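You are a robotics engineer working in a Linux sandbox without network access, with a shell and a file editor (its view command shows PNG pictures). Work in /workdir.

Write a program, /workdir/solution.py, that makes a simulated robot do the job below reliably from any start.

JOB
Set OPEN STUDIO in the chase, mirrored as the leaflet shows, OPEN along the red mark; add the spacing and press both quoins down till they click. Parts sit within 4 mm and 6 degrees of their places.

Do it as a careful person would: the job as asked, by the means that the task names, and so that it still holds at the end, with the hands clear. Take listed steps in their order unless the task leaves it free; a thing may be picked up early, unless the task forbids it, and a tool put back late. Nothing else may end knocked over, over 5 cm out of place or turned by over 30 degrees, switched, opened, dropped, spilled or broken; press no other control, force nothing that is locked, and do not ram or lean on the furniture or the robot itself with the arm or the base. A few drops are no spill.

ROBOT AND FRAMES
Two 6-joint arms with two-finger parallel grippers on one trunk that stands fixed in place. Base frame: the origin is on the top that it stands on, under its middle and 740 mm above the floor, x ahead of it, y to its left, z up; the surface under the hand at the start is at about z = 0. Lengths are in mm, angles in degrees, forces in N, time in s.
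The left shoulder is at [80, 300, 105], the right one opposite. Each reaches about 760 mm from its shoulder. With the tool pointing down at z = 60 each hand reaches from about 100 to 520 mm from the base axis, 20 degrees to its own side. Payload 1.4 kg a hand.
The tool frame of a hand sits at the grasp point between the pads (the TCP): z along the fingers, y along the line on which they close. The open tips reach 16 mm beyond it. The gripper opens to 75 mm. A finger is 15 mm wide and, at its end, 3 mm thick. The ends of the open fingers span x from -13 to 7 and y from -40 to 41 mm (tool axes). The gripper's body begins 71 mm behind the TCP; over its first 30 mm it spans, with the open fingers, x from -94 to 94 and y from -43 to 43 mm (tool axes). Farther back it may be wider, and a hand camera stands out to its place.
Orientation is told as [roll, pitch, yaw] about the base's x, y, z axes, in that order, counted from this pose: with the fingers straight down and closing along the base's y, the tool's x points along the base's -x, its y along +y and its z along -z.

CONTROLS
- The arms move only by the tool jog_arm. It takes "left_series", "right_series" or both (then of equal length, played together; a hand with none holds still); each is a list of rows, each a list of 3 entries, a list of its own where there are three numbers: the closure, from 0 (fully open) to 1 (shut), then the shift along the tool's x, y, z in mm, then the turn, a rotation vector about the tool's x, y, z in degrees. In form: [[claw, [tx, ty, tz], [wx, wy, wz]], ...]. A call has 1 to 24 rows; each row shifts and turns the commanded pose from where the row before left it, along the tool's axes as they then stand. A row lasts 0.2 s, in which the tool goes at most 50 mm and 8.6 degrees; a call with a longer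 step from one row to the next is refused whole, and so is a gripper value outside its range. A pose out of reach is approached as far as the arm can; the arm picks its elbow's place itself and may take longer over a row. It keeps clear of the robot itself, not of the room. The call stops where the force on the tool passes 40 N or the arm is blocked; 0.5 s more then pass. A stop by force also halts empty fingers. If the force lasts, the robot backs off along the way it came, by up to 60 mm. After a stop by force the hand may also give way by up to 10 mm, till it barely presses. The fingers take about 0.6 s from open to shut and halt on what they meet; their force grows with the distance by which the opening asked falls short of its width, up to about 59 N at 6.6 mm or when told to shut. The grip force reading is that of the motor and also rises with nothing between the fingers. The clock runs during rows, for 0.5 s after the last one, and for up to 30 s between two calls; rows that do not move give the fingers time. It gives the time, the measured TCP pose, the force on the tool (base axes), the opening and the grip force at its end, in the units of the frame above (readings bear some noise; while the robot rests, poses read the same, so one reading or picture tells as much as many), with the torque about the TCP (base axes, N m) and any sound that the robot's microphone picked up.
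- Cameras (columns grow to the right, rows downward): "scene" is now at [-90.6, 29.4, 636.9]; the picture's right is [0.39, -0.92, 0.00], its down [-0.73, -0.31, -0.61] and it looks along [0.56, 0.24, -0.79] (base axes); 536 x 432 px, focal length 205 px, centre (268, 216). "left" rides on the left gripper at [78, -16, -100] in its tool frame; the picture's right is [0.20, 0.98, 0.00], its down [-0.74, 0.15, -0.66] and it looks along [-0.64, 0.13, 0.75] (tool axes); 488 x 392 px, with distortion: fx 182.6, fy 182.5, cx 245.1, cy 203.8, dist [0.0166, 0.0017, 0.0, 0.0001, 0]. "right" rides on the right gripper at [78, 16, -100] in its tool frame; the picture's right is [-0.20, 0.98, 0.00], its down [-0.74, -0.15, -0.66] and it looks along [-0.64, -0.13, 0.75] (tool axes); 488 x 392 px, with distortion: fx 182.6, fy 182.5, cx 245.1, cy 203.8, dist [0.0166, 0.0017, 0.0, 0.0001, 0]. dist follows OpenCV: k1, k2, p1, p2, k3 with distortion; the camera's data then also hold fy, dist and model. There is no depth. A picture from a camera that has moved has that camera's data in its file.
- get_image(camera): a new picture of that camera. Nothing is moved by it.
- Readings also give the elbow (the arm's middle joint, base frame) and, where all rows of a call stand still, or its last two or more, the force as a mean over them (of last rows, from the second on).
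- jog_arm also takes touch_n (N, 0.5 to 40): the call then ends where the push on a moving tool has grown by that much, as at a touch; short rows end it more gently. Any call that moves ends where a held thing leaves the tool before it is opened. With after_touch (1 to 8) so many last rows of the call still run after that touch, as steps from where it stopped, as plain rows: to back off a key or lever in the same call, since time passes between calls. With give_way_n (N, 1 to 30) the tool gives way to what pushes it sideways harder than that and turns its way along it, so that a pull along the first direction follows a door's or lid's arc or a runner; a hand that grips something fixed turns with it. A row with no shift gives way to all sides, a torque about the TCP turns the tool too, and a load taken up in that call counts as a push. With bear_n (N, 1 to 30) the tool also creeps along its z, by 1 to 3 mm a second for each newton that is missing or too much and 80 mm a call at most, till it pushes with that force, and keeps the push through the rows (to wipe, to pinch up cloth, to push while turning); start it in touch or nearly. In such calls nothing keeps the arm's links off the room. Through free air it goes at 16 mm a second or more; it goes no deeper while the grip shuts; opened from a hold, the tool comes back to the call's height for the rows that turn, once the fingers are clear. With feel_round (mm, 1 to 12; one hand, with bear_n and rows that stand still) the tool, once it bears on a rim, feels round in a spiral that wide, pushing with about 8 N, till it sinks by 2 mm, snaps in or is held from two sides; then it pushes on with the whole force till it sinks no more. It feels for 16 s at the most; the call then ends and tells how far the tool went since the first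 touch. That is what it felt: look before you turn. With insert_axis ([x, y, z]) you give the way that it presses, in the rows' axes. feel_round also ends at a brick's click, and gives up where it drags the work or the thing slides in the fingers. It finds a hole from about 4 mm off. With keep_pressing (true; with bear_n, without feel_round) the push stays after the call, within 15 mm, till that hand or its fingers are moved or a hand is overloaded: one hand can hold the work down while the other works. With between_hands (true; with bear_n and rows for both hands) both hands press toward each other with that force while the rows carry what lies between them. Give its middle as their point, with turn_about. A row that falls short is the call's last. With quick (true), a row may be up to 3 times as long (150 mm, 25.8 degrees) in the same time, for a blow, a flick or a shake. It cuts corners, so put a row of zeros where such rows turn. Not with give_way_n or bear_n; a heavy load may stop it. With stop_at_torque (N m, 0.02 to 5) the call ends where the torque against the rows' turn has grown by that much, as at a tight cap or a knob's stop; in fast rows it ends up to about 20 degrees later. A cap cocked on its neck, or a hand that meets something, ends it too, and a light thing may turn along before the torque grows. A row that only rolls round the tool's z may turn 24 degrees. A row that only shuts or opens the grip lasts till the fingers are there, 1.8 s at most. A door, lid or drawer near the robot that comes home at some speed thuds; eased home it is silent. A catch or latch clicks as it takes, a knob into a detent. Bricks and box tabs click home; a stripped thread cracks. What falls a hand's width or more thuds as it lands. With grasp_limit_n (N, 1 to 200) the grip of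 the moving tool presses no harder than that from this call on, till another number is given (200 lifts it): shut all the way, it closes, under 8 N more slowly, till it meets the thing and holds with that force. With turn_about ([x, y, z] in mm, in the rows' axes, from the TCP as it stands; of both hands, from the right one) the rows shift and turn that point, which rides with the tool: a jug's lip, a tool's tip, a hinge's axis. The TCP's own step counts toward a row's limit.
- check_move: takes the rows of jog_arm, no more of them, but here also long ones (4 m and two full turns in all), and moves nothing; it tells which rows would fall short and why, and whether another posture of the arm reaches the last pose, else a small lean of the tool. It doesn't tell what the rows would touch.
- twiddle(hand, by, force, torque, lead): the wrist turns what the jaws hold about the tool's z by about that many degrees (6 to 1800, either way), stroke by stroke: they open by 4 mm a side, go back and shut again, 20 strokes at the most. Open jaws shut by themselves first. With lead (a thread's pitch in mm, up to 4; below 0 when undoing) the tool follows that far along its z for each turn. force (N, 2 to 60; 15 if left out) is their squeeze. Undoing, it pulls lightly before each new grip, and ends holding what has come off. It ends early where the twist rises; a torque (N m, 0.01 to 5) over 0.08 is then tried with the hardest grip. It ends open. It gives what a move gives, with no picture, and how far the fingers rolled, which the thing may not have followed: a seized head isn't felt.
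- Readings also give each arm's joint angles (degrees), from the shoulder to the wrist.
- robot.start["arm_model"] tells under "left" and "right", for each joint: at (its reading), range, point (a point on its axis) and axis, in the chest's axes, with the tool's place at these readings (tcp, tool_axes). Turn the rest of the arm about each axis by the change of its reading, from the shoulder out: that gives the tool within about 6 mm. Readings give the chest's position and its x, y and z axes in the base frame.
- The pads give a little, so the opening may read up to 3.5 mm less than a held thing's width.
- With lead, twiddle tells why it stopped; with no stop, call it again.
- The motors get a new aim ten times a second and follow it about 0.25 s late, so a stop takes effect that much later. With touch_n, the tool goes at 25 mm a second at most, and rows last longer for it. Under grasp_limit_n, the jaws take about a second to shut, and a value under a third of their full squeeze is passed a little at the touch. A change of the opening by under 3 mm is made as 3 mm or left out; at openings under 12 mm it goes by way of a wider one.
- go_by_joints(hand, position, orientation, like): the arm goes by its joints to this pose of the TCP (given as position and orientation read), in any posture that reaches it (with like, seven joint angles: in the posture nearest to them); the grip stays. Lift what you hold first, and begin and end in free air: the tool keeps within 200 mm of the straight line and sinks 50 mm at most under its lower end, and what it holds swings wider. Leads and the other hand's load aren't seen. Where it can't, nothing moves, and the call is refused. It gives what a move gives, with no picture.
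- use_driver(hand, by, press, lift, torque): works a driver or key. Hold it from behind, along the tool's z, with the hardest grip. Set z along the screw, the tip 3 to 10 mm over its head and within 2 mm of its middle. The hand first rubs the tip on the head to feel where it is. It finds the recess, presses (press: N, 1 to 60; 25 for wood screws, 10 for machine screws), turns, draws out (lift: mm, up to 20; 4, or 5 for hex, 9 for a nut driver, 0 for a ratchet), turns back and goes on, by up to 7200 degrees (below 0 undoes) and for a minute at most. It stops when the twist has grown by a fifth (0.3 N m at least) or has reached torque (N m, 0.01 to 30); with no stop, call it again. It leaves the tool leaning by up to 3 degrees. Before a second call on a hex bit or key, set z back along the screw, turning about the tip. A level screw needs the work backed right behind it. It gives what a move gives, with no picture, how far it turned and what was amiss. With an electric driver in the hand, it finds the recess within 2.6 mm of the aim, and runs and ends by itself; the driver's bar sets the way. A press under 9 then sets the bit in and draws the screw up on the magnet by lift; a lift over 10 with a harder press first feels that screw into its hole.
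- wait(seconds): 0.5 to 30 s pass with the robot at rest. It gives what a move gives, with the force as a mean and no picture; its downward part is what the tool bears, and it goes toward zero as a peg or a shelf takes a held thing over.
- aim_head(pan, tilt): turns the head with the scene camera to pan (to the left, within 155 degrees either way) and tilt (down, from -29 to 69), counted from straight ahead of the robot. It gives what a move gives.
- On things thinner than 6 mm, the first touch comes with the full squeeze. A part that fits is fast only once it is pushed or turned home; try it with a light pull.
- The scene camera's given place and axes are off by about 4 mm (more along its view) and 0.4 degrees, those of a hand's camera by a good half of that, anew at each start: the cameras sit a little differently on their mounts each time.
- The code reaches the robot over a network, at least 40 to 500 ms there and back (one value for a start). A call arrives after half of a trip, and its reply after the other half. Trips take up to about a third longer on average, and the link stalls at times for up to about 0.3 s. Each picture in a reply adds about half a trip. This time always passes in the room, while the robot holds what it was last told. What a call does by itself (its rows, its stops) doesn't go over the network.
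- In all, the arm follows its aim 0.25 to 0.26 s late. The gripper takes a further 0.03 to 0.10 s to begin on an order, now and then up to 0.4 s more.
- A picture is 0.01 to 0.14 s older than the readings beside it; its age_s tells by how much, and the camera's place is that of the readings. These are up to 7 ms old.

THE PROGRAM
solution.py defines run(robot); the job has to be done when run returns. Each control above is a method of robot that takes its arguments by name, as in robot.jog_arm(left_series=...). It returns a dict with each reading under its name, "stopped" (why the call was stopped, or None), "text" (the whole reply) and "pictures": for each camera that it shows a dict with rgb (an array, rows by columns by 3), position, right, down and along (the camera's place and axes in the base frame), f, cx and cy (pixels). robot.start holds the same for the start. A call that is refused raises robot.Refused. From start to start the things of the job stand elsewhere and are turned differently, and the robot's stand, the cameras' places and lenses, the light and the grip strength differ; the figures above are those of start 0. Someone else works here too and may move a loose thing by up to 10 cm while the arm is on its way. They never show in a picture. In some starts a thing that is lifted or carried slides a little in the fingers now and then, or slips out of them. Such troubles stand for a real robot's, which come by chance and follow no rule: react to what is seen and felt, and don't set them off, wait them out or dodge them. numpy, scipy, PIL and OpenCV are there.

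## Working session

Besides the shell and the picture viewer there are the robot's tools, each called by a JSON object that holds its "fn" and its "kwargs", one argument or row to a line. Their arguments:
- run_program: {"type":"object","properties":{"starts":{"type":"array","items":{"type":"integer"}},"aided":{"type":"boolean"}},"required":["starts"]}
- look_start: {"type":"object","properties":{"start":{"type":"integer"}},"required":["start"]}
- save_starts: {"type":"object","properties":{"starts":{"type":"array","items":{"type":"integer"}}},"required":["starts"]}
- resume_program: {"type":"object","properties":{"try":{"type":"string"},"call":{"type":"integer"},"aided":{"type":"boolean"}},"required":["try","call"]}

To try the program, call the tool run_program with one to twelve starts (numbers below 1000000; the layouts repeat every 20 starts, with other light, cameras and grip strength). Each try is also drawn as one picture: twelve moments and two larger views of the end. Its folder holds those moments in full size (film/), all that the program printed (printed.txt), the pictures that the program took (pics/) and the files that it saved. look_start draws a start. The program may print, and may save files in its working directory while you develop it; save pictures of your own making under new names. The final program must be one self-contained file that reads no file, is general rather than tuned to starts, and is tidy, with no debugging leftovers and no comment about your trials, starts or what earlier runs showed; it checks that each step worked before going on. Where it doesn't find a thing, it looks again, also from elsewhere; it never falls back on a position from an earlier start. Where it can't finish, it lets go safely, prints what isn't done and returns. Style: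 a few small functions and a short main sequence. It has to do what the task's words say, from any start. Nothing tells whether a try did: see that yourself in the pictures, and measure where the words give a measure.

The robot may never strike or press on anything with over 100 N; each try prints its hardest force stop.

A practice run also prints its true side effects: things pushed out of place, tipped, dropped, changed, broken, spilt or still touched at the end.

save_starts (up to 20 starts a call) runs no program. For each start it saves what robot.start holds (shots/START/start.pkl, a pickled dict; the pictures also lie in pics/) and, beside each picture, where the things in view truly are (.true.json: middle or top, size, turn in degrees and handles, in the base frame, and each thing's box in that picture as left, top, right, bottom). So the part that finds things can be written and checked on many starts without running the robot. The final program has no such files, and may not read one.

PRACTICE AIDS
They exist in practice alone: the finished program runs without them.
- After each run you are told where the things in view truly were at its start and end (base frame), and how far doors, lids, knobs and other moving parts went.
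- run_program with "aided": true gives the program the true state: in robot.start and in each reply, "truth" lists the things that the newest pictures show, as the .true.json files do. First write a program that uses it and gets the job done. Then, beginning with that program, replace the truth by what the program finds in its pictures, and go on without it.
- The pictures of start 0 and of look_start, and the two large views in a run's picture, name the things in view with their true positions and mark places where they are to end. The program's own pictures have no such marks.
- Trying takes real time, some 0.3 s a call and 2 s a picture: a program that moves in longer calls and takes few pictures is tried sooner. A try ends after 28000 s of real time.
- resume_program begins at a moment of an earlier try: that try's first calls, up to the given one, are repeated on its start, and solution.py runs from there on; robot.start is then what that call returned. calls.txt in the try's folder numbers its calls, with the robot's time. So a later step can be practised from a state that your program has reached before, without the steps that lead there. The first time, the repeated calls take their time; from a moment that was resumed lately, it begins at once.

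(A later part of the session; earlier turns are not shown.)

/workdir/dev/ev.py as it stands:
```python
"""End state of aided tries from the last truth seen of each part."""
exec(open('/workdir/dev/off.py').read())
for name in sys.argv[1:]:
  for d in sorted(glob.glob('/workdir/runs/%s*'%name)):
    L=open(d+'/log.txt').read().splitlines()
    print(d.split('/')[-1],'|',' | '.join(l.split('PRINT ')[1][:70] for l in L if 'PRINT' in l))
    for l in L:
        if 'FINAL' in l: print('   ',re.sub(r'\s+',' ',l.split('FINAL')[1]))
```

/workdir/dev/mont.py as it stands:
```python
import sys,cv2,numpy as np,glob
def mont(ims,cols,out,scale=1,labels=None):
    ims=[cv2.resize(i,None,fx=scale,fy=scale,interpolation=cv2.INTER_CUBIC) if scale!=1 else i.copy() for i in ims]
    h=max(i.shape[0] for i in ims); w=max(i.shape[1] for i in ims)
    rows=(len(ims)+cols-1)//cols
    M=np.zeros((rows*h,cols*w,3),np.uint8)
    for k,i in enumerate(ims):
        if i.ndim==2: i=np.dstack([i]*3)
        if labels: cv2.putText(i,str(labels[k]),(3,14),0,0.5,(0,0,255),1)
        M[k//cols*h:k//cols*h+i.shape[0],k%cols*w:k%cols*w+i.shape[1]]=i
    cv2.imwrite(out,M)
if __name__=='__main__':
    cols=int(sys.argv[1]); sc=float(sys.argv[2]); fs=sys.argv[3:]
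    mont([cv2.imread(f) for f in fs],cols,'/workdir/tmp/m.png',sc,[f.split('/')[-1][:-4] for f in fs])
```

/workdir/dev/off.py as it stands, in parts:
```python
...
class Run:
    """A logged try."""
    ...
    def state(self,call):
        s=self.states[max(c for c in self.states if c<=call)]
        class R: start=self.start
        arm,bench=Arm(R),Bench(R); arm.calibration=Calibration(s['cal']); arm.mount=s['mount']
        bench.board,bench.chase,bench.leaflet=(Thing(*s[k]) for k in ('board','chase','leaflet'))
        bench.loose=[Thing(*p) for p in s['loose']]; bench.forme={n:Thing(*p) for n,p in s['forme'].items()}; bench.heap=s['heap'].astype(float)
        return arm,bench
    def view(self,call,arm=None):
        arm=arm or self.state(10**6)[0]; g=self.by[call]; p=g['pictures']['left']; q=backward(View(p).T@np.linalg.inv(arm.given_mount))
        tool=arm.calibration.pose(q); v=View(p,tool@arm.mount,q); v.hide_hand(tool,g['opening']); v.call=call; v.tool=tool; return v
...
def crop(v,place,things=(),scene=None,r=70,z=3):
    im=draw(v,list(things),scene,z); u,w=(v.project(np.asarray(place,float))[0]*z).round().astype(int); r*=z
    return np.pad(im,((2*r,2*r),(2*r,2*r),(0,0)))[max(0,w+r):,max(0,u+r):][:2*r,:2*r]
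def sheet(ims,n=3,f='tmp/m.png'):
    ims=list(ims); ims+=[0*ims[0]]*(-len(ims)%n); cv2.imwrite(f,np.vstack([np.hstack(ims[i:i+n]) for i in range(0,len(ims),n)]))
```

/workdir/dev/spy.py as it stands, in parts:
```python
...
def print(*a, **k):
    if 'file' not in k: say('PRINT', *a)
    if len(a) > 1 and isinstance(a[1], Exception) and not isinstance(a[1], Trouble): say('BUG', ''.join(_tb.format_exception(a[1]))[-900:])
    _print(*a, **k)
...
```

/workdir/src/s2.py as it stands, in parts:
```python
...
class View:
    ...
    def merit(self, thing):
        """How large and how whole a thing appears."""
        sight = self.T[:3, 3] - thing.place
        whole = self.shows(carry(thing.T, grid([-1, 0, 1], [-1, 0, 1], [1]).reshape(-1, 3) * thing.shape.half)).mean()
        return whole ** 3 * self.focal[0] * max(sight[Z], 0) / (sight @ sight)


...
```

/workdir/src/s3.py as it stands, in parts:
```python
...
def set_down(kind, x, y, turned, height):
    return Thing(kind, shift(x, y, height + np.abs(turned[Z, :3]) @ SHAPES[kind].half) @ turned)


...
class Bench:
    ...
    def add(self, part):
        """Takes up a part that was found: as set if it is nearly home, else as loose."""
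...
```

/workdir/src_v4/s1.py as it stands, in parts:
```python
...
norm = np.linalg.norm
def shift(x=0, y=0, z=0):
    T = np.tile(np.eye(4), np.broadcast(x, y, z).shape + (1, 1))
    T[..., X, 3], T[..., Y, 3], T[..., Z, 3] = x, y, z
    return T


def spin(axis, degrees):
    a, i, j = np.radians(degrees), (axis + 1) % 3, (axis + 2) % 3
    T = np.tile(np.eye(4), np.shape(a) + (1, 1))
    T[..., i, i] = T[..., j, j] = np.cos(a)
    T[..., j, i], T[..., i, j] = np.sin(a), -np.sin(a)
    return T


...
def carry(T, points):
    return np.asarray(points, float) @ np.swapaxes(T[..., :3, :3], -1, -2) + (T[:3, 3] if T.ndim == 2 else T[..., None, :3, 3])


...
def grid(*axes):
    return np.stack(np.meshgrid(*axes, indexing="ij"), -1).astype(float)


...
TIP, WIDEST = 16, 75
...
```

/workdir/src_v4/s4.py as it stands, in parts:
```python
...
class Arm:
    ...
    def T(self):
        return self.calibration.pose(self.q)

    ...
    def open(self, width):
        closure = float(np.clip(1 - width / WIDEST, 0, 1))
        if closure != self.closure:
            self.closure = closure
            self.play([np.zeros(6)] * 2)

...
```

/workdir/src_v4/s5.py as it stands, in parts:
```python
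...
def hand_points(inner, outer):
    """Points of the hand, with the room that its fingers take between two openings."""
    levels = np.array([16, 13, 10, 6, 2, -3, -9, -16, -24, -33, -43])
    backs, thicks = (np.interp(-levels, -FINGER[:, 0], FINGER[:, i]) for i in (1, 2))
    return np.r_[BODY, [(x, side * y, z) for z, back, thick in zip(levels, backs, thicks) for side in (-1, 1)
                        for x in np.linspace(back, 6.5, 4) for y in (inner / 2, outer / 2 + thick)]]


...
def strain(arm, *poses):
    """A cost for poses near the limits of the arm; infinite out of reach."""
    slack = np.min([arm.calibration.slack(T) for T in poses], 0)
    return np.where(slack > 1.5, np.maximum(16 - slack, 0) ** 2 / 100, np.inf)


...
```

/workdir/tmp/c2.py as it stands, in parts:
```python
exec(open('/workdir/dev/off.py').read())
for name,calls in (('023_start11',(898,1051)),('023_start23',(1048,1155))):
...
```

{"fn": "run_program", "kwargs": {
  "starts": [20,22,24,25,26,28,30,32,35,31,33,49],
  "aided": true
}}

```text
start 20: the program ran to its end; ended at 1957 s after 1257 calls; force stops 0; side effects: none; picture: runs/024_start20/film.png
truly, at the start (base frame, mm): type chase middle [297.0, 209.0, 17.0], turned -134.0 degrees; blank spacing block middle [329.0, 400.0, 9.0], turned 88.0 degrees; letter o block middle [394.0, 97.0, 21.0], turned 67.0 degrees; letter p block middle [628.0, 394.0, 14.0], turned 37.0 degrees; letter e block middle [390.0, 359.0, 21.0], turned -135.0 degrees; letter n block middle [228.0, -40.0, 21.0], turned 83.0 degrees; blank spacing block middle [339.0, 476.0, 9.0], turned 39.0 degrees; letter s block middle [470.0, 343.0, 21.0], turned 164.0 degrees; letter t block middle [335.0, 69.0, 21.0], turned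 87.0 degrees; letter u block middle [526.0, 307.0, 21.0], turned 90.0 degrees; letter i block middle [650.0, 266.0, 19.0], turned -137.0 degrees; letter o block middle [412.0, 414.0, 21.0], turned 63.0 degrees; pale wooden reglet middle [209.0, 17.0, 18.0], turned -135.0 degrees; blue furniture bar middle [180.0, 47.0, 18.0], turned -135.0 degrees; long quoin middle [149.0, 77.0, 20.0], turned -135.0 degrees; short quoin middle [107.0, 79.0, 17.0], turned -46.0 degrees
truly, at the end (base frame, mm): type chase middle [297.0, 208.0, 17.0], turned -134.0 degrees; blank spacing block middle [278.0, 123.0, 22.0], turned 46.0 degrees; letter o block middle [295.0, 141.0, 25.0], turned 46.0 degrees; letter p block middle [315.0, 161.0, 25.0], turned -134.0 degrees; letter e block middle [332.0, 180.0, 25.0], turned -134.0 degrees; letter n block middle [352.0, 200.0, 25.0], turned -134.0 degrees; blank spacing block middle [369.0, 218.0, 22.0], turned 46.0 degrees; letter s block middle [241.0, 163.0, 25.0], turned -134.0 degrees; letter t block middle [258.0, 181.0, 25.0], turned -134.0 degrees; letter u block middle [277.0, 201.0, 25.0], turned -134.0 degrees; letter d block middle [297.0, 222.0, 25.0], turned -134.0 degrees; letter i block middle [311.0, 236.0, 25.0], turned -134.0 degrees; letter o block middle [326.0, 252.0, 25.0], turned 46.0 degrees; pale wooden reglet middle [304.0, 190.0, 22.0], turned 46.0 degrees; blue furniture bar middle [263.0, 229.0, 22.0], turned 46.0 degrees; long quoin middle [250.0, 242.0, 24.0], turned 47.0 degrees
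Setback: the arm was stopped: stopped in row 6 (left hand): the held thing left the tool; the commanded pose is now the measured one
The forme is set and locked.

start 22: the program ran to its end; ended at 2195 s after 1865 calls; force stops 0; side effects: none; picture: runs/024_start22/film.png
truly, at the start (base frame, mm): type chase middle [332.0, 205.0, 17.0], turned -135.0 degrees; blank spacing block middle [331.0, 444.0, 9.0], turned -79.0 degrees; letter o block middle [549.0, 231.0, 21.0], turned 30.0 degrees; letter p block middle [598.0, 369.0, 21.0], turned 41.0 degrees; letter e block middle [390.0, 390.0, 21.0], turned -47.0 degrees; letter n block middle [206.0, -65.0, 21.0], turned -135.0 degrees; blank spacing block middle [451.0, 437.0, 18.0], turned -146.0 degrees; letter s block middle [441.0, 308.0, 21.0], turned -135.0 degrees; letter t block middle [238.0, -22.0, 21.0], turned -120.0 degrees; letter u block middle [668.0, 315.0, 21.0], turned 13.0 degrees; letter i block middle [553.0, 363.0, 21.0], turned -137.0 degrees; letter o block middle [480.0, 350.0, 21.0], turned -131.0 degrees; pale wooden reglet middle [151.0, -114.0, 6.0], turned 148.0 degrees; blue furniture bar middle [180.0, 47.0, 18.0], turned -135.0 degrees; long quoin middle [176.0, 98.0, 17.0], turned -125.0 degrees; short quoin middle [138.0, 166.0, 13.0], turned 88.0 degrees
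truly, at the end (base frame, mm): type chase middle [333.0, 204.0, 17.0], turned -135.0 degrees; blank spacing block middle [312.0, 119.0, 22.0], turned 45.0 degrees; letter o block middle [363.0, 247.0, 25.0], turned 45.0 degrees; letter p block middle [349.0, 157.0, 25.0], turned -135.0 degrees; letter e block middle [368.0, 175.0, 25.0], turned -135.0 degrees; letter n block middle [387.0, 194.0, 25.0], turned 45.0 degrees; blank spacing block middle [405.0, 212.0, 22.0], turned -135.0 degrees; letter s block middle [275.0, 160.0, 25.0], turned -135.0 degrees; letter t block middle [293.0, 178.0, 25.0], turned -135.0 degrees; letter u block middle [313.0, 198.0, 25.0], turned -135.0 degrees; letter d block middle [333.0, 218.0, 25.0], turned -135.0 degrees; letter i block middle [347.0, 232.0, 25.0], turned -135.0 degrees; letter o block middle [329.0, 137.0, 25.0], turned -135.0 degrees; pale wooden reglet middle [340.0, 186.0, 22.0], turned -135.0 degrees; blue furniture bar middle [300.0, 226.0, 22.0], turned 45.0 degrees; long quoin middle [287.0, 239.0, 24.0], turned 45.0 degrees
Setback: the short quoin is not where it was
The forme is set and locked.

start 24: the program ran to its end; ended at 2233 s after 1752 calls; force stops 0; side effects: none; picture: runs/024_start24/film.png
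truly, at the start (base frame, mm): type chase middle [301.0, 210.0, 17.0], turned 149.0 degrees; blank spacing block middle [554.0, 433.0, 18.0], turned -56.0 degrees; letter o block middle [378.0, 5.0, 21.0], turned 130.0 degrees; letter p block middle [458.0, 285.0, 21.0], turned -115.0 degrees; letter e block middle [484.0, 357.0, 21.0], turned 49.0 degrees; letter n block middle [248.0, -99.0, 21.0], turned -173.0 degrees; blank spacing block middle [343.0, 457.0, 9.0], turned -174.0 degrees; letter s block middle [401.0, 354.0, 21.0], turned -179.0 degrees; letter t block middle [458.0, 96.0, 21.0], turned -16.0 degrees; letter u block middle [540.0, 302.0, 21.0], turned -135.0 degrees; letter d block middle [494.0, 483.0, 21.0], turned 79.0 degrees; letter i block middle [636.0, 316.0, 21.0], turned 3.0 degrees; letter o block middle [484.0, 578.0, 12.0], turned 47.0 degrees; pale wooden reglet middle [213.0, 13.0, 18.0], turned -135.0 degrees; blue furniture bar middle [183.0, 43.0, 18.0], turned -135.0 degrees; long quoin middle [152.0, 73.0, 20.0], turned -135.0 degrees
truly, at the end (base frame, mm): type chase middle [301.0, 209.0, 17.0], turned 149.0 degrees; blank spacing block middle [328.0, 141.0, 22.0], turned 149.0 degrees; letter o block middle [235.0, 196.0, 25.0], turned 149.0 degrees; letter p block middle [260.0, 182.0, 25.0], turned 149.0 degrees; letter e block middle [282.0, 169.0, 25.0], turned 149.0 degrees; letter n block middle [306.0, 154.0, 25.0], turned -31.0 degrees; blank spacing block middle [214.0, 209.0, 22.0], turned 149.0 degrees; letter s block middle [244.0, 255.0, 25.0], turned 149.0 degrees; letter t block middle [266.0, 241.0, 25.0], turned 149.0 degrees; letter u block middle [290.0, 228.0, 25.0], turned 149.0 degrees;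 letter d block middle [314.0, 213.0, 25.0], turned 149.0 degrees; letter i block middle [332.0, 202.0, 25.0], turned -31.0 degrees; letter o block middle [350.0, 191.0, 25.0], turned -31.0 degrees; pale wooden reglet middle [285.0, 198.0, 22.0], turned -31.0 degrees; blue furniture bar middle [315.0, 247.0, 22.0], turned -31.0 degrees; long quoin middle [324.0, 263.0, 24.0], turned -31.0 degrees
Setback: the fingers missed the blank
The forme is set and locked.

start 25: the program ran to its end; ended at 1641 s after 1213 calls; force stops 0; side effects: none; picture: runs/024_start25/film.png
truly, at the start (base frame, mm): type chase middle [332.0, 205.0, 17.0], turned -135.0 degrees; blank spacing block middle [487.0, 354.0, 18.0], turned -135.0 degrees; letter o block middle [453.0, 108.0, 21.0], turned -3.0 degrees; letter p block middle [632.0, 374.0, 16.0], turned -135.0 degrees; letter e block middle [390.0, 359.0, 21.0], turned -135.0 degrees; letter n block middle [231.0, -108.0, 21.0], turned 15.0 degrees; blank spacing block middle [246.0, 496.0, 9.0], turned 45.0 degrees; letter s block middle [525.0, 488.0, 17.0], turned -172.0 degrees; letter t block middle [353.0, 30.0, 21.0], turned 57.0 degrees; letter u block middle [500.0, 279.0, 21.0], turned 178.0 degrees; letter d block middle [533.0, 400.0, 21.0], turned -135.0 degrees; letter i block middle [607.0, 301.0, 21.0], turned -16.0 degrees; letter o block middle [422.0, 415.0, 21.0], turned -40.0 degrees; pale wooden reglet middle [209.0, 17.0, 18.0], turned -135.0 degrees; blue furniture bar middle [180.0, 47.0, 18.0], turned -135.0 degrees; long quoin middle [149.0, 77.0, 20.0], turned -135.0 degrees
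truly, at the end (base frame, mm): type chase middle [333.0, 204.0, 17.0], turned -135.0 degrees; blank spacing block middle [404.0, 212.0, 22.0], turned -135.0 degrees; letter o block middle [362.0, 247.0, 25.0], turned 45.0 degrees; letter p block middle [349.0, 157.0, 25.0], turned -135.0 degrees; letter e block middle [367.0, 175.0, 25.0], turned -135.0 degrees; letter n block middle [387.0, 195.0, 25.0], turned -135.0 degrees; blank spacing block middle [311.0, 119.0, 22.0], turned 45.0 degrees; letter s block middle [275.0, 160.0, 25.0], turned -135.0 degrees; letter t block middle [293.0, 178.0, 25.0], turned -135.0 degrees; letter u block middle [312.0, 197.0, 25.0], turned -135.0 degrees; letter d block middle [332.0, 218.0, 25.0], turned -135.0 degrees; letter i block middle [347.0, 232.0, 25.0], turned 45.0 degrees; letter o block middle [329.0, 137.0, 25.0], turned -135.0 degrees; pale wooden reglet middle [339.0, 186.0, 22.0], turned 45.0 degrees; blue furniture bar middle [299.0, 227.0, 22.0], turned 44.0 degrees; long quoin middle [286.0, 239.0, 24.0], turned 45.0 degrees
The forme is set and locked.

start 26: the program ran to its end; ended at 2369 s after 1429 calls; force stops 0; side effects: none; picture: runs/024_start26/film.png
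truly, at the start (base frame, mm): type chase middle [332.0, 205.0, 17.0], turned -135.0 degrees; blank spacing block middle [571.0, 458.0, 10.0], turned -170.0 degrees; letter o block middle [342.0, 37.0, 21.0], turned -101.0 degrees; letter p block middle [665.0, 340.0, 18.0], turned -11.0 degrees; letter e block middle [313.0, 437.0, 12.0], turned 47.0 degrees; letter n block middle [192.0, -132.0, 16.0], turned 132.0 degrees; blank spacing block middle [491.0, 470.0, 18.0], turned 137.0 degrees; letter s block middle [441.0, 328.0, 21.0], turned -19.0 degrees; letter t block middle [421.0, 103.0, 21.0], turned 109.0 degrees; letter u block middle [616.0, 401.0, 16.0], turned -163.0 degrees; letter d block middle [482.0, 375.0, 21.0], turned -26.0 degrees; letter i block middle [624.0, 261.0, 21.0], turned 173.0 degrees; letter o block middle [282.0, 485.0, 12.0], turned -50.0 degrees; pale wooden reglet middle [209.0, 17.0, 18.0], turned -135.0 degrees; blue furniture bar middle [180.0, 47.0, 18.0], turned -135.0 degrees; long quoin middle [149.0, 77.0, 20.0], turned -135.0 degrees
truly, at the end (base frame, mm): type chase middle [332.0, 204.0, 17.0], turned -135.0 degrees; blank spacing block middle [404.0, 212.0, 22.0], turned -135.0 degrees; letter o block middle [362.0, 247.0, 25.0], turned 45.0 degrees; letter p block middle [349.0, 157.0, 25.0], turned -135.0 degrees; letter e block middle [367.0, 175.0, 25.0], turned -135.0 degrees; letter n block middle [386.0, 194.0, 25.0], turned -135.0 degrees; blank spacing block middle [311.0, 119.0, 22.0], turned -135.0 degrees; letter s block middle [275.0, 160.0, 25.0], turned 45.0 degrees; letter t block middle [293.0, 178.0, 25.0], turned -135.0 degrees; letter u block middle [312.0, 197.0, 25.0], turned -135.0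 degrees; letter d block middle [332.0, 218.0, 25.0], turned -135.0 degrees; letter i block middle [347.0, 232.0, 25.0], turned -135.0 degrees; letter o block middle [329.0, 137.0, 25.0], turned -135.0 degrees; pale wooden reglet middle [339.0, 186.0, 22.0], turned 45.0 degrees; blue furniture bar middle [299.0, 226.0, 22.0], turned -135.0 degrees; long quoin middle [286.0, 239.0, 24.0], turned 45.0 degrees
Setback: the E is not where it was put
Setback: the blue bar is not where it was
The forme is set and locked.

start 28: the program ran to its end; ended at 1819 s after 1543 calls; force stops 0; side effects: none; picture: runs/024_start28/film.png
truly, at the start (base frame, mm): type chase middle [332.0, 205.0, 17.0], turned -135.0 degrees; blank spacing block middle [477.0, 348.0, 18.0], turned -19.0 degrees; letter o block middle [409.0, 45.0, 21.0], turned -121.0 degrees; letter p block middle [484.0, 238.0, 21.0], turned -147.0 degrees; letter e block middle [388.0, 434.0, 12.0], turned 64.0 degrees; letter n block middle [190.0, -133.0, 17.0], turned -69.0 degrees; blank spacing block middle [384.0, 347.0, 18.0], turned 33.0 degrees; letter s block middle [349.0, 465.0, 12.0], turned -37.0 degrees; letter t block middle [323.0, 28.0, 21.0], turned 77.0 degrees; letter u block middle [579.0, 370.0, 21.0], turned -13.0 degrees; letter d block middle [525.0, 407.0, 21.0], turned 29.0 degrees; letter i block middle [649.0, 297.0, 21.0], turned -165.0 degrees; letter o block middle [525.0, 583.0, 12.0], turned -2.0 degrees; pale wooden reglet middle [229.0, -30.0, 18.0], turned 97.0 degrees; blue furniture bar middle [180.0, 47.0, 18.0], turned -135.0 degrees; long quoin middle [149.0, 77.0, 20.0], turned -135.0 degrees
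truly, at the end (base frame, mm): type chase middle [332.0, 204.0, 17.0], turned -135.0 degrees; blank spacing block middle [404.0, 212.0, 22.0], turned 45.0 degrees; letter o block middle [328.0, 137.0, 25.0], turned 45.0 degrees; letter p block middle [349.0, 157.0, 25.0], turned -135.0 degrees; letter e block middle [367.0, 175.0, 25.0], turned -135.0 degrees; letter n block middle [386.0, 194.0, 25.0], turned 45.0 degrees; blank spacing block middle [311.0, 119.0, 22.0], turned 45.0 degrees; letter s block middle [275.0, 160.0, 25.0], turned 45.0 degrees; letter t block middle [293.0, 178.0, 25.0], turned -135.0 degrees; letter u block middle [312.0, 197.0, 25.0], turned -135.0 degrees; letter d block middle [332.0, 218.0, 25.0], turned -135.0 degrees; letter i block middle [346.0, 232.0, 25.0], turned -135.0 degrees; letter o block middle [361.0, 247.0, 25.0], turned 45.0 degrees; pale wooden reglet middle [339.0, 186.0, 22.0], turned -135.0 degrees; blue furniture bar middle [299.0, 227.0, 22.0], turned 45.0 degrees; long quoin middle [286.0, 239.0, 24.0], turned 45.0 degrees
Setback: the S is not where it was
Setback: the arm was stopped: stopped in row 7 (left hand): the held thing left the tool; the commanded pose is now the measured one
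The forme is set and locked.

start 30: the program ran to its end; ended at 1776 s after 1328 calls; force stops 0; side effects: none; picture: runs/024_start30/film.png
truly, at the start (base frame, mm): type chase middle [332.0, 205.0, 17.0], turned -135.0 degrees; blank spacing block middle [519.0, 390.0, 18.0], turned -1.0 degrees; letter o block middle [351.0, -4.0, 21.0], turned -135.0 degrees; letter p block middle [521.0, 289.0, 21.0], turned 82.0 degrees; letter e block middle [458.0, 603.0, 12.0], turned -162.0 degrees; letter n block middle [216.0, -115.0, 21.0], turned -147.0 degrees; blank spacing block middle [482.0, 451.0, 18.0], turned -135.0 degrees; letter s block middle [441.0, 308.0, 21.0], turned -135.0 degrees; letter t block middle [283.0, -25.0, 21.0], turned 170.0 degrees; letter u block middle [623.0, 291.0, 21.0], turned 41.0 degrees; letter d block middle [565.0, 442.0, 18.0], turned -90.0 degrees; letter i block middle [669.0, 330.0, 19.0], turned 120.0 degrees; letter o block middle [292.0, 470.0, 12.0], turned 62.0 degrees; pale wooden reglet middle [209.0, 17.0, 18.0], turned -135.0 degrees; blue furniture bar middle [180.0, 47.0, 18.0], turned -135.0 degrees; long quoin middle [149.0, 77.0, 20.0], turned -135.0 degrees
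truly, at the end (base frame, mm): type chase middle [333.0, 204.0, 17.0], turned -135.0 degrees; blank spacing block middle [405.0, 212.0, 22.0], turned 45.0 degrees; letter o block middle [363.0, 246.0, 25.0], turned -135.0 degrees; letter p block middle [349.0, 156.0, 25.0], turned -135.0 degrees; letter e block middle [368.0, 174.0, 25.0], turned -135.0 degrees; letter n block middle [387.0, 193.0, 25.0], turned -135.0 degrees; blank spacing block middle [312.0, 119.0, 22.0], turned -135.0 degrees; letter s block middle [275.0, 160.0, 25.0], turned 45.0 degrees; letter t block middle [293.0, 178.0, 25.0], turned -135.0 degrees; letter u block middle [313.0, 197.0, 25.0], turned -135.0 degrees; letter d block middle [333.0, 217.0, 25.0], turned -135.0 degrees; letter i block middle [347.0, 231.0, 25.0], turned 45.0 degrees; letter o block middle [329.0, 136.0, 25.0], turned -135.0 degrees; pale wooden reglet middle [340.0, 185.0, 22.0], turned 45.0 degrees; blue furniture bar middle [300.0, 225.0, 22.0], turned 45.0 degrees; long quoin middle [287.0, 239.0, 24.0], turned 45.0 degrees
Setback: the long quoin is not where it was
The forme is set and locked.

start 32: the program ran to its end; ended at 1556 s after 1227 calls; force stops 0; side effects: none; picture: runs/024_start32/film.png
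truly, at the start (base frame, mm): type chase middle [332.0, 205.0, 17.0], turned -135.0 degrees; blank spacing block middle [487.0, 354.0, 18.0], turned -135.0 degrees; letter o block middle [405.0, 83.0, 21.0], turned -136.0 degrees; letter p block middle [520.0, 299.0, 21.0], turned -71.0 degrees; letter e block middle [354.0, 388.0, 17.0], turned 18.0 degrees; letter n block middle [270.0, -123.0, 17.0], turned 165.0 degrees; blank spacing block middle [532.0, 475.0, 14.0], turned 10.0 degrees; letter s block middle [446.0, 431.0, 21.0], turned 67.0 degrees; letter t block middle [346.0, -17.0, 21.0], turned -151.0 degrees; letter u block middle [645.0, 313.0, 21.0], turned -124.0 degrees; letter d block middle [533.0, 400.0, 21.0], turned -135.0 degrees; letter i block middle [637.0, 250.0, 18.0], turned 62.0 degrees; letter o block middle [407.0, 361.0, 21.0], turned 146.0 degrees; pale wooden reglet middle [209.0, 17.0, 18.0], turned -135.0 degrees; blue furniture bar middle [180.0, 47.0, 18.0], turned -135.0 degrees; long quoin middle [149.0, 77.0, 20.0], turned -135.0 degrees
truly, at the end (base frame, mm): type chase middle [332.0, 205.0, 17.0], turned -135.0 degrees; blank spacing block middle [311.0, 120.0, 22.0], turned -135.0 degrees; letter o block middle [362.0, 248.0, 25.0], turned 45.0 degrees; letter p block middle [349.0, 158.0, 25.0], turned -135.0 degrees; letter e block middle [368.0, 176.0, 25.0], turned -135.0 degrees; letter n block middle [387.0, 196.0, 25.0], turned -135.0 degrees; blank spacing block middle [405.0, 214.0, 22.0], turned 45.0 degrees; letter s block middle [275.0, 161.0, 25.0], turned 45.0 degrees; letter t block middle [293.0, 179.0, 25.0], turned -135.0 degrees; letter u block middle [312.0, 198.0, 25.0], turned -135.0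 degrees; letter d block middle [332.0, 218.0, 25.0], turned -135.0 degrees; letter i block middle [347.0, 233.0, 25.0], turned 45.0 degrees; letter o block middle [329.0, 137.0, 25.0], turned -135.0 degrees; pale wooden reglet middle [339.0, 186.0, 22.0], turned 45.0 degrees; blue furniture bar middle [298.0, 227.0, 22.0], turned 45.0 degrees; long quoin middle [286.0, 240.0, 24.0], turned 45.0 degrees
Setback: the arm was stopped: stopped in row 4 (left hand): the held thing left the tool; the commanded pose is now the measured one
Setback: something is in the way
The forme is set and locked.

start 35: the program ran to its end; ended at 2312 s after 1965 calls; force stops 0; side effects: none; picture: runs/024_start35/film.png
truly, at the start (base frame, mm): type chase middle [287.0, 223.0, 17.0], turned 144.0 degrees; blank spacing block middle [487.0, 354.0, 18.0], turned -135.0 degrees; letter o block middle [424.0, 93.0, 21.0], turned 34.0 degrees; letter p block middle [682.0, 328.0, 17.0], turned 161.0 degrees; letter e block middle [370.0, 370.0, 21.0], turned -74.0 degrees; letter n block middle [128.0, -68.0, 16.0], turned -47.0 degrees; blank spacing block middle [308.0, 498.0, 9.0], turned 107.0 degrees; letter s block middle [430.0, 328.0, 21.0], turned 131.0 degrees; letter t block middle [378.0, 32.0, 21.0], turned -7.0 degrees; letter u block middle [595.0, 272.0, 21.0], turned 176.0 degrees; letter d block middle [520.0, 432.0, 21.0], turned 162.0 degrees; letter i block middle [542.0, 363.0, 21.0], turned -51.0 degrees; letter o block middle [315.0, 412.0, 12.0], turned 36.0 degrees; pale wooden reglet middle [209.0, 17.0, 18.0], turned -135.0 degrees; blue furniture bar middle [180.0, 47.0, 18.0], turned -135.0 degrees; long quoin middle [167.0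, 83.0, 17.0], turned -137.0 degrees
truly, at the end (base frame, mm): type chase middle [287.0, 223.0, 17.0], turned 144.0 degrees; blank spacing block middle [306.0, 154.0, 22.0], turned 144.0 degrees; letter o block middle [335.0, 201.0, 25.0], turned -36.0 degrees; letter p block middle [243.0, 200.0, 25.0], turned 144.0 degrees; letter e block middle [263.0, 185.0, 25.0], turned 144.0 degrees; letter n block middle [285.0, 169.0, 25.0], turned -36.0 degrees; blank spacing block middle [199.0, 231.0, 22.0], turned 144.0 degrees; letter s block middle [234.0, 274.0, 25.0], turned 144.0 degrees; letter t block middle [255.0, 259.0, 25.0], turned 144.0 degrees; letter u block middle [277.0, 243.0, 25.0], turned 144.0 degrees; letter d block middle [300.0, 226.0, 25.0], turned 144.0 degrees; letter i block middle [317.0, 213.0, 25.0], turned -36.0 degrees; letter o block middle [219.0, 217.0, 25.0], turned -36.0 degrees; pale wooden reglet middle [270.0, 214.0, 22.0], turned -36.0 degrees; blue furniture bar middle [303.0, 260.0, 22.0], turned -36.0 degrees; long quoin middle [314.0, 275.0, 24.0], turned -35.0 degrees
Setback: the fingers missed the N
Setback: the fingers missed the N
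Setback: the N is missing
Setback: the N is missing
The forme is set and locked.

start 31: the program ran to its end; ended at 1781 s after 1293 calls; force stops 0; side effects: none; picture: runs/024_start31/film.png
truly, at the start (base frame, mm): type chase middle [327.0, 233.0, 17.0], turned -132.0 degrees; blank spacing block middle [488.0, 458.0, 18.0], turned 59.0 degrees; letter o block middle [529.0, 142.0, 17.0], turned -47.0 degrees; letter p block middle [645.0, 298.0, 21.0], turned 20.0 degrees; letter e block middle [390.0, 359.0, 21.0], turned -135.0 degrees; letter n block middle [188.0, -122.0, 17.0], turned -140.0 degrees; blank spacing block middle [357.0, 456.0, 9.0], turned -96.0 degrees; letter s block middle [441.0, 308.0, 21.0], turned -135.0 degrees; letter t block middle [364.0, 36.0, 21.0], turned -138.0 degrees; letter u block middle [528.0, 325.0, 21.0], turned -88.0 degrees; letter d block middle [491.0, 381.0, 21.0], turned -31.0 degrees; letter i block middle [638.0, 384.0, 7.0], turned 58.0 degrees; letter o block middle [549.0, 536.0, 12.0], turned -43.0 degrees; pale wooden reglet middle [208.0, -28.0, 18.0], turned -47.0 degrees; blue furniture bar middle [236.0, 130.0, 18.0], turned 136.0 degrees; long quoin middle [149.0, 77.0, 20.0], turned -135.0 degrees
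truly, at the end (base frame, mm): type chase middle [327.0, 232.0, 17.0], turned -132.0 degrees; blank spacing block middle [399.0, 244.0, 22.0], turned 48.0 degrees; letter o block middle [355.0, 277.0, 25.0], turned 48.0 degrees; letter p block middle [346.0, 186.0, 25.0], turned -132.0 degrees; letter e block middle [363.0, 205.0, 25.0], turned -132.0 degrees; letter n block middle [382.0, 225.0, 25.0], turned 48.0 degrees; blank spacing block middle [310.0, 146.0, 22.0], turned 48.0 degrees; letter s block middle [272.0, 185.0, 25.0], turned -132.0 degrees; letter t block middle [289.0, 204.0, 25.0], turned -132.0 degrees; letter u block middle [307.0, 224.0, 25.0], turned -132.0 degrees; letter d block middle [326.0, 246.0, 25.0], turned -132.0 degrees; letter i block middle [340.0, 261.0, 25.0], turned 48.0 degrees; letter o block middle [327.0, 165.0, 25.0], turned -132.0 degrees; pale wooden reglet middle [335.0, 214.0, 22.0], turned 48.0 degrees; blue furniture bar middle [293.0, 252.0, 22.0], turned -132.0 degrees; long quoin middle [279.0, 265.0, 24.0], turned 48.0 degrees
The forme is set and locked.

start 33: the program ran to its end; ended at 1755 s after 1618 calls; force stops 0; side effects: none; picture: runs/024_start33/film.png
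truly, at the start (base frame, mm): type chase middle [286.0, 228.0, 17.0], turned 121.0 degrees; blank spacing block middle [546.0, 553.0, 9.0], turned -70.0 degrees; letter o block middle [385.0, 15.0, 21.0], turned 34.0 degrees; letter p block middle [623.0, 386.0, 17.0], turned -48.0 degrees; letter e block middle [286.0, 459.0, 12.0], turned 37.0 degrees; letter n block middle [237.0, -112.0, 21.0], turned 62.0 degrees; blank spacing block middle [552.0, 418.0, 18.0], turned -135.0 degrees; letter s block middle [441.0, 308.0, 21.0], turned -135.0 degrees; letter t block middle [304.0, -53.0, 21.0], turned 103.0 degrees; letter u block middle [538.0, 303.0, 21.0], turned -135.0 degrees; letter d block middle [453.0, 409.0, 21.0], turned 70.0 degrees; letter i block middle [667.0, 305.0, 21.0], turned 72.0 degrees; letter o block middle [376.0, 455.0, 12.0], turned -146.0 degrees; pale wooden reglet middle [202.0, -24.0, 18.0], turned 68.0 degrees; blue furniture bar middle [180.0, 47.0, 18.0], turned -135.0 degrees; long quoin middle [149.0, 77.0, 20.0], turned -135.0 degrees
truly, at the end (base frame, mm): type chase middle [286.0, 228.0, 17.0], turned 121.0 degrees; blank spacing block middle [277.0, 155.0, 22.0], turned -59.0 degrees; letter o block middle [321.0, 188.0, 25.0], turned 121.0 degrees; letter p block middle [236.0, 223.0, 25.0], turned 121.0 degrees; letter e block middle [249.0, 201.0, 25.0], turned 121.0 degrees; letter n block middle [264.0, 177.0, 25.0], turned 121.0 degrees; blank spacing block middle [208.0, 269.0, 22.0], turned 121.0 degrees; letter s block middle [257.0, 295.0, 25.0], turned 121.0 degrees; letter t block middle [270.0, 272.0, 25.0], turned 121.0 degrees; letter u block middle [284.0, 249.0, 25.0], turned 121.0 degrees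; letter d block middle [299.0, 224.0, 25.0], turned 121.0 degrees; letter i block middle [310.0, 206.0, 25.0], turned 121.0 degrees; letter o block middle [221.0, 248.0, 25.0], turned 121.0 degrees; pale wooden reglet middle [266.0, 226.0, 22.0], turned 121.0 degrees; blue furniture bar middle [315.0, 255.0, 22.0], turned -59.0 degrees; long quoin middle [331.0, 264.0, 24.0], turned -59.0 degrees
Setback: the blank is not where it was
The forme is set and locked.

start 49: the simulator could not run this start; take another
```

```bash
cd /workdir && python dev/ev.py 024 2>&1 | cut -c1-330 | head -24; ls runs/024_start26/film | tail -4
```

```text
024_start20 | Setback: the arm was stopped: stopped in row 6 (left hand): the held t | The forme is set and locked.
     [ 0.9 -1.4 -0.5] [ 1.7 -0.9 -1.2] [ 1.7 -0.7 -0.9] [ 1.5 -0.2 -1. ] [ 1.4 0.1 -0.9] [ 1.6 0.5 -1.1] [ 0.9 1.6 -0.4] [ 0.3 -0.7 -1.6] [ 0.3 -0.3 -0.8] [ 0.4 0. -0.6] [ 0.3 0.4 -0.8] [ 0.8 0.8 -1.3] [ 0.7 1. -0.4] [-0. 0.1 -0.8] [-0.7 -0.4 -0.6] [ 0.8 0.9 -0.9]
024_start22 | Setback: the short quoin is not where it was | The forme is set and locked.
     [-0.3 -0.2 0.6] [0.3 0.2 0.4] [ 0.4 -0.3 0.5] [ 0.3 -0. 0.4] [ 0.4 -0.2 0.2] [ 0.9 -1. 0.2] [ 0.2 -0. 0.4] [ 0.3 0.6 -1.1] [0.2 0.4 0.1] [0.4 0.4 0.2] [0.1 0.2 0.6] [ 0.3 -0. 0.2] [-0.1 -0.1 0.8] [0.9 0.2 0.5] [ 0.4 -1. 0.7] [-0.6 -0.9 -0.1]
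024_start24 | Setback: the fingers missed the blank | The forme is set and locked.
     [ 1.6 -0.9 0. ] [ 1.9 -0.8 -0.8] [ 1.8 -0.8 -0.6] [ 1.7 -0.3 -0.7] [ 1.5 -0.1 -0.5] [ 1.4 -0.1 -0.1] [ 1.6 0.6 -0.6] [ 1.1 -0.5 -0.9] [ 1.1 -0.4 -0.4] [ 1.2 0. -0.7] [ 1. 0.3 -0.7] [ 1.4 0.5 -0.8] [ 1.6 0.7 -0.6] [ 0.4 -0. -0.5] [ 0.3 -1.1 -0.1] [ 1.1 -0. -0.7]
024_start25 | The forme is set and locked.
     [1.4 0.4 2.9] [-0.1 0.2 0.8] [-0.2 0.1 0.4] [-0.4 0.2 -0.1] [-0. 0.2 -0.6] [-0.5 -0. 0.5] [-0.3 -0.3 0.3] [-0.4 0.8 -0.2] [-0.5 0.5 0.1] [-0.6 0.7 0. ] [-0.9 0.7 0. ] [-0.6 0.6 -0.7] [-0.4 0.7 0. ] [-0.3 -0.7 -0.7] [-0.6 -0.5 0. ] [-0.4 -0.3 -0.1]
024_start26 | Setback: the E is not where it was put | Setback: the blue bar is not where it was | The forme is set and locked.
     [-0.8 -1.6 0.3] [-0.1 0.3 0.2] [-0. -0.2 0.3] [-0. -0. 0.4] [ 0. -0.3 0.5] [ 0.3 -0.5 0.5] [-0.2 1.1 0.4] [-0.4 0.9 -1.6] [-0.2 0.6 -0. ] [-0.1 0.5 0.3] [-0.4 0.2 0.5] [-0.3 0. 0.3] [-0.4 -0.2 0.3] [-0.1 0.3 0.5] [ 0.2 -0.8 0.1] [-0.8 -1.1 0.3]
024_start28 | Setback: the S is not where it was | Setback: the arm was stopped: stopped in row 7 (left hand): the held t | The forme is set and locked.
     [-0. 0.4 0.1] [ 0.1 0.4 -0.1] [0.1 0.3 0.4] [ 0.1 0.4 -0. ] [0.3 0.4 0. ] [ 0.1 0.1 -0.4] [0.3 1.1 0. ] [ 0.1 0.9 -0.2] [-0.1 0.7 0.3] [-0.1 0.8 0. ] [-0.4 0.8 0. ] [-0. 0.8 0. ] [ 0.1 0.6 -0.2] [-0.2 0.2 -0.1] [-0.1 -0.6 0.1] [-0.6 -0.2 -0.1]
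024_start30 | Setback: the long quoin is not where it was | The forme is set and locked.
     [-0.4 0.3 0.6] [0.1 0.3 0.2] [0. 0.3 0.5] [ 0.1 0.4 -0.1] [0.2 0.5 0.1] [-0.4 0.2 0.1] [ 0. 1.2 -0. ] [-0.1 0.8 -0.1] [-0.3 0.7 0. ] [-0.3 0.9 -0.1] [-0.7 0.8 -0.3] [-0.3 0.9 -0.5] [-0.1 1. 0. ] [ 0. 0.6 -0.1] [-0.3 -0.5 -0. ] [-0.4 -0.3 0. ]
024_start31 | The forme is set and locked.
     [-0.7 0.2 0.2] [-0.2 0.2 0.1] [-0.3 -0. 0.4] [-0.4 0.1 0.2] [-0.2 -0.1 0.3] [ 0.4 -0.2 0.4] [-0.3 1.1 0.1] [-0.6 0.5 0.4] [-0.7 0.4 0. ] [-0.5 0.4 -0.1] [-0.7 0.3 0.3] [-0.6 0.2 -0.1] [-0.9 0.2 0.3] [-0.2 0.3 0.1] [-0.6 -0.8 0.3] [-1.3 -0.6 0. ]
024_start32 | Setback: the arm was stopped: stopped in row 4 (left hand): the held t | Setback: something is in the way | The forme is set and locked.
     [-0.8 0.7 0.9] [-0.4 0.1 0.9] [-1. 0.1 0.3] [-1.4 0.2 -0.1] [-1.3 0.3 -0.5] [-0.6 -0. 0.3] [-0.3 -0.5 0.5] [-0.4 0.5 -0.2] [-0.6 0.4 0.1] [-0.7 0.7 0. ] [-1.2 0.6 0. ] [-0.9 0.6 -0.8] [-0.7 0.6 -0.1] [-0.4 -0.8 -0.6] [-0.8 -0.6 -0.2] [-0.6 -0.4 -0. ]
024_start33 | Setback: the blank is not where it was | The forme is set and locked.
     [ 2.3 -1.9 -0.5] [ 2.4 -0.7 -0.7] [ 1.6 -0.6 -0.4] [ 1.5 0.1 -0.6] [ 0.6 0.4 -0.6] [ 2.1 2.2 -0.5] [ 1.7 0. -0.4] [ 1.6 -0.8 -1.4] [ 0.6 -0.5 -0.4] [ 0.4 -0.2 -0.5] [ 0.2 0. -1. ] [-0.2 0.3 -0.7] [ 0. 0.7 -0.4] [ 0.9 -0.7 -1.3] [ 0.2 -1.4 -0.8] [ 0.7 0.5 -0.7]
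024_start35 | Setback: the fingers missed the N | Setback: the fingers missed the N | Setback: the N is missing | Setback: the N is missing | The forme is set and locked.
     [ 1.9 -0.6 -0. ] [ 2.2 -0.2 -0.5] [ 2.2 -0.2 0.6] [ 2. 0.3 -0.5] [ 2.4 0.5 -0.9] [ 2.8 1.6 -0.1] [ 1.5 -0. -0.4] [ 1.3 -0.2 -0.7] [ 1.2 -0.1 -0.7] [ 1.1 0.2 -0.3] [ 0.9 0.5 -0.1] [ 0.6 0.7 -0.9] [ 0.2 0.8 -0.4] [ 1. 0.1 -0.5] [ 0.3 -0.9 0. ] [ 0.7 0. -0.6]
08_1330s.png
09_1638s.png
10_2019s.png
11_2369s.png
```

```bash
cd /workdir && for s in 35 26 32; do echo == $s; grep -B4 -A5 "Setback" runs/024_start$s/log.txt | grep -v "move calls" | sed 's/stock views.*/stock/' | cut -c1-160; done
```

```text
== 35
[664 c708 r1073] SET 4 N refusals 192
[664 c709 r1075]   pick N [132.2 -67.7  18.6] y-47 t15 s0.81 cost 3.2 spare 17 lean 5 pad [11.5  0.  -1.2]
[687 c722 r1092]   held 43.0/42 seen [ 0.2 -1.2  0.3] s0.81
[687 c722 r1092] PRINT Setback: the fingers missed the N
[745 c760 r1138] stock
[753 c763 r1146] candidates N 0.80
[753 c763 r1146] stock missing {}
[753 c763 r1146] SET 4 N refusals 192
[753 c764 r1155]   pick N [129.9 -69.8  18. ] y132 t12 s0.80 cost 5.2 spare 12 lean 2 pad [ 0.   0.  -1.2]
[779 c773 r1169]   held 0.0/31 seen [ 0.1 -0.7 -0.2] s0.84
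[779 c773 r1169] PRINT Setback: the fingers missed the N
[845 c817 r1224] stock
[851 c820 r1235] candidates 
[851 c820 r1235] stock missing {'N': 1}
[851 c820 r1235] SET 4 N refusals 192
[851 c820 r1235] PRINT Setback: the N is missing
[909 c858 r1277] stock
[915 c861 r1287] candidates N 0.69
[915 c861 r1287]   study N [ 32.7 -98.6  11.5] y-44 t0 s0.69 -> None
[915 c861 r1287] stock missing {'N': 1}
[915 c861 r1287] SET 4 N refusals 192
[915 c861 r1287] PRINT Setback: the N is missing
[969 c896 r1328] stock
[976 c899 r1336] candidates N 0.79
[976 c899 r1336] stock missing {}
[976 c899 r1336] SET 4 N refusals 192
[976 c901 r1338]   pick N [ 34.6 -99.2  11.5] y136 t0 s0.79 cost 0.6 spare 12 lean 0 pad [ 0.   0.  -1.2]
== 26
[1004 c576 r1413]     chase [-2.   0.2 -0.  -0.   0.   0.5] [337.8 205.9   9.6] y-134.6 t0.3
[1004 c576 r1413]     NOT THERE E [372.5 177.2  25.9] y-134 t0 s0.86 seen E [373.7 175.4  26. ] y-132 t0 s0.39 exp 143
[1004 c576 r1413]     NOT THERE N [391.3 196.2  25.9] y45 t0 s0.86 seen N [390.4 194.7  26. ] y45 t0 s0.24 exp 164
[1009 c579 r1416]     NOT THERE E [371.6 176.4  26. ] y-135 t0 s0.86 seen E [368.9 176.9  25.9] y-133 t0 s0.42 exp 157
[1009 c579 r1416] PRINT Setback: the E is not where it was put
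[1065 c615 r1458] stock
[1071 c618 r1465] candidates E 0.82
[1071 c618 r1465] stock missing {}
[1071 c618 r1465]   push 3 1 [-4.2 -9.6  2.3]
[1096 c633 r1483]   closed [-0.9  0.3  0. ] [-0.4  0.2 -0. ] [-1.1 -0.3  2.3] [-4.7 -0.   2.3] [-6.1  0.9 -0.8] [0.1 0.4 0. ]
--
[1893 c1122 r2237]     NOT THERE blue bar [185.4  47.1  18.2] y45 t0 s0.91 seen blue bar [183.9  46.1  18.2] y46 t0 s0.06 exp 271
[1898 c1126 r2241]     NOT THERE blue bar [185.4  47.1  18.2] y45 t0 s0.91 seen blue bar [182.6  43.3  18.2] y45 t0 s0.06 exp 258
[1900 c1129 r2243]     NOT THERE blue bar [185.4  47.1  18.2] y45 t0 s0.91 seen blue bar [181.3  43.5  18.2] y45 t0 s0.06 exp 257
[1905 c1132 r2247]     NOT THERE blue bar [185.4  47.1  18.2] y45 t0 s0.91 seen blue bar [184.9  47.   18.2] y46 t0 s0.04 exp 245
[1905 c1132 r2247] PRINT Setback: the blue bar is not where it was
[1962 c1168 r2287] stock
[1967 c1171 r2293] candidates blue bar 0.89
[1980 c1177 r2304]   study blue bar [223.6 -11.1  18. ] y45 t0 s0.89 -> blue bar [223.7 -11.   18.2] y45 t0 s0.89
[1980 c1177 r2304] stock missing {}
[1980 c1177 r2304] SET 13 blue bar refusals 8
== 32
[425 c303 r837]   held 18.8/20 seen [0.5 0.1 0.1] s0.69
[430 c307 r847]   pick blank [536.6 473.8  18.2] y11 t17 s0.69 cost 3.7 spare 12 lean 28 pad [6. 0. 5.]
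[446 c317 r861]   held 40.9/42 seen [-1.4  1.6 -0.1] s0.61
[448 c318 r865]    ! stopped in row 4 (left hand): the held thing left the tool; the commanded pose is now the measured one {'stopped in row 4 (left hand)': 'th
[448 c318 r865] PRINT Setback: the arm was stopped: stopped in row 4 (left hand): the held thing left the tool; the commanded pose is now the measured one
[492 c354 r901] stock
[492 c354 r901]     chase [-2.1 -1.2 -0.  -0.  -0.   0.1] [335.2 203.2   9.5] y-135.2 t0.2
[500 c357 r917] candidates blank 0.82
[513 c365 r928]   study blank [554.7 478.5   9. ] y23 t0 s0.82 -> blank [555. 479.   9.] y22 t0 s0.77
[513 c365 r928] stock missing {}
--
[922 c691 r1324]   held 40.9/42 seen [-4.8 -1.1  0.1] s0.78
[929 c698 r1334]     chase [ 3.   0.6 -0.1 -0.  -0.  -0.2] [334.  200.6   9.5] y-135.4 t0.2
[929 c699 r1335]   stop 0 after 0.0 slid [ 0.9 -0.1 -0.2] s0.43
[957 c720 r1368] PRINT Setback: something is in the way
[1001 c757 r1403] stock
[1001 c757 r1403]     chase [-2.7 -0.8 -0.1 -0.  -0.   0.1] [335.4 203.2   9.4] y-135.3 t0.1
[1008 c760 r1409] stock missing {}
[1008 c760 r1409] SET 9 U refusals 8
[1008 c761 r1416]   pick U [644.2 310.9  20.2] y-129 t0 s0.79 cost 8.1 spare 12 lean 40 pad [0. 0. 5.]
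```

```bash
cd /workdir && cat > tmp/c6.py <<'E'
exec(open('/workdir/dev/off.py').read())
r=Run('024_start35'); arm,bench=r.state(861)
class R:
    Refused=Exception
    def check_move(self,**k): return {}
arm.robot=R(); arm.q=r.view(861,arm).q; print(arm.q)
part=set_down('N',32.7,-98.6,spin(Z,-44),0); bench.loose.append(part); target=part.place; distance=130+part.shape.radius
for side in (.8*np.cross(part.T[:3,Y],(0,0,1))*s for s in (1,-1)):
    yaw, pitch, roll = grid(range(0, 360, 15), range(-45, 31, 15), range(-30, 31, 15)).reshape(-1, 3).T
    poses = shift(*target) @ spin(Z, yaw) @ spin(Y, 180 + pitch) @ spin(X, roll) @ shift(*-carry(arm.mount, distance * np.array([0, -.36, .93])))
    sight, wish = ((poses @ arm.mount)[:, :3, 3] - target) / distance, np.add(side, (0, 0, 1))
    st=strain(arm,poses); cost = st + 8 * (1 - sight @ wish / norm(wish)) + (pitch ** 2 + roll ** 2) / 2500
    room=bench.room(poses, hand_points(0, WIDEST)); print((st<np.inf).sum(),((st<np.inf)&(room>20)).sum(),np.sort(cost[room>20])[:12])
    print(np.sort(room[st<np.inf])[::-1][:10])
ims=[]
for c in [c for c in r.by if 773<c<=896]:
    v=r.view(c,arm)
    if v.merit(part)>.2: ims.append(cv2.putText(crop(v,part.place,[],r=50,z=3).copy(),'%d %.2f'%(c,v.merit(part)),(5,20),0,.6,(0,0,255),2))
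sheet(ims,5)
E
python tmp/c6.py
```

```text
[ 12.1 -18.  134.8  66.4  16.9 -78.4]
284 0 []
[19.1 17.8 16.3 15.5 15.5 15.3 15.1 14.2 14.1 14. ]
284 0 []
[19.1 17.8 16.3 15.5 15.5 15.3 15.1 14.2 14.1 14. ]
```

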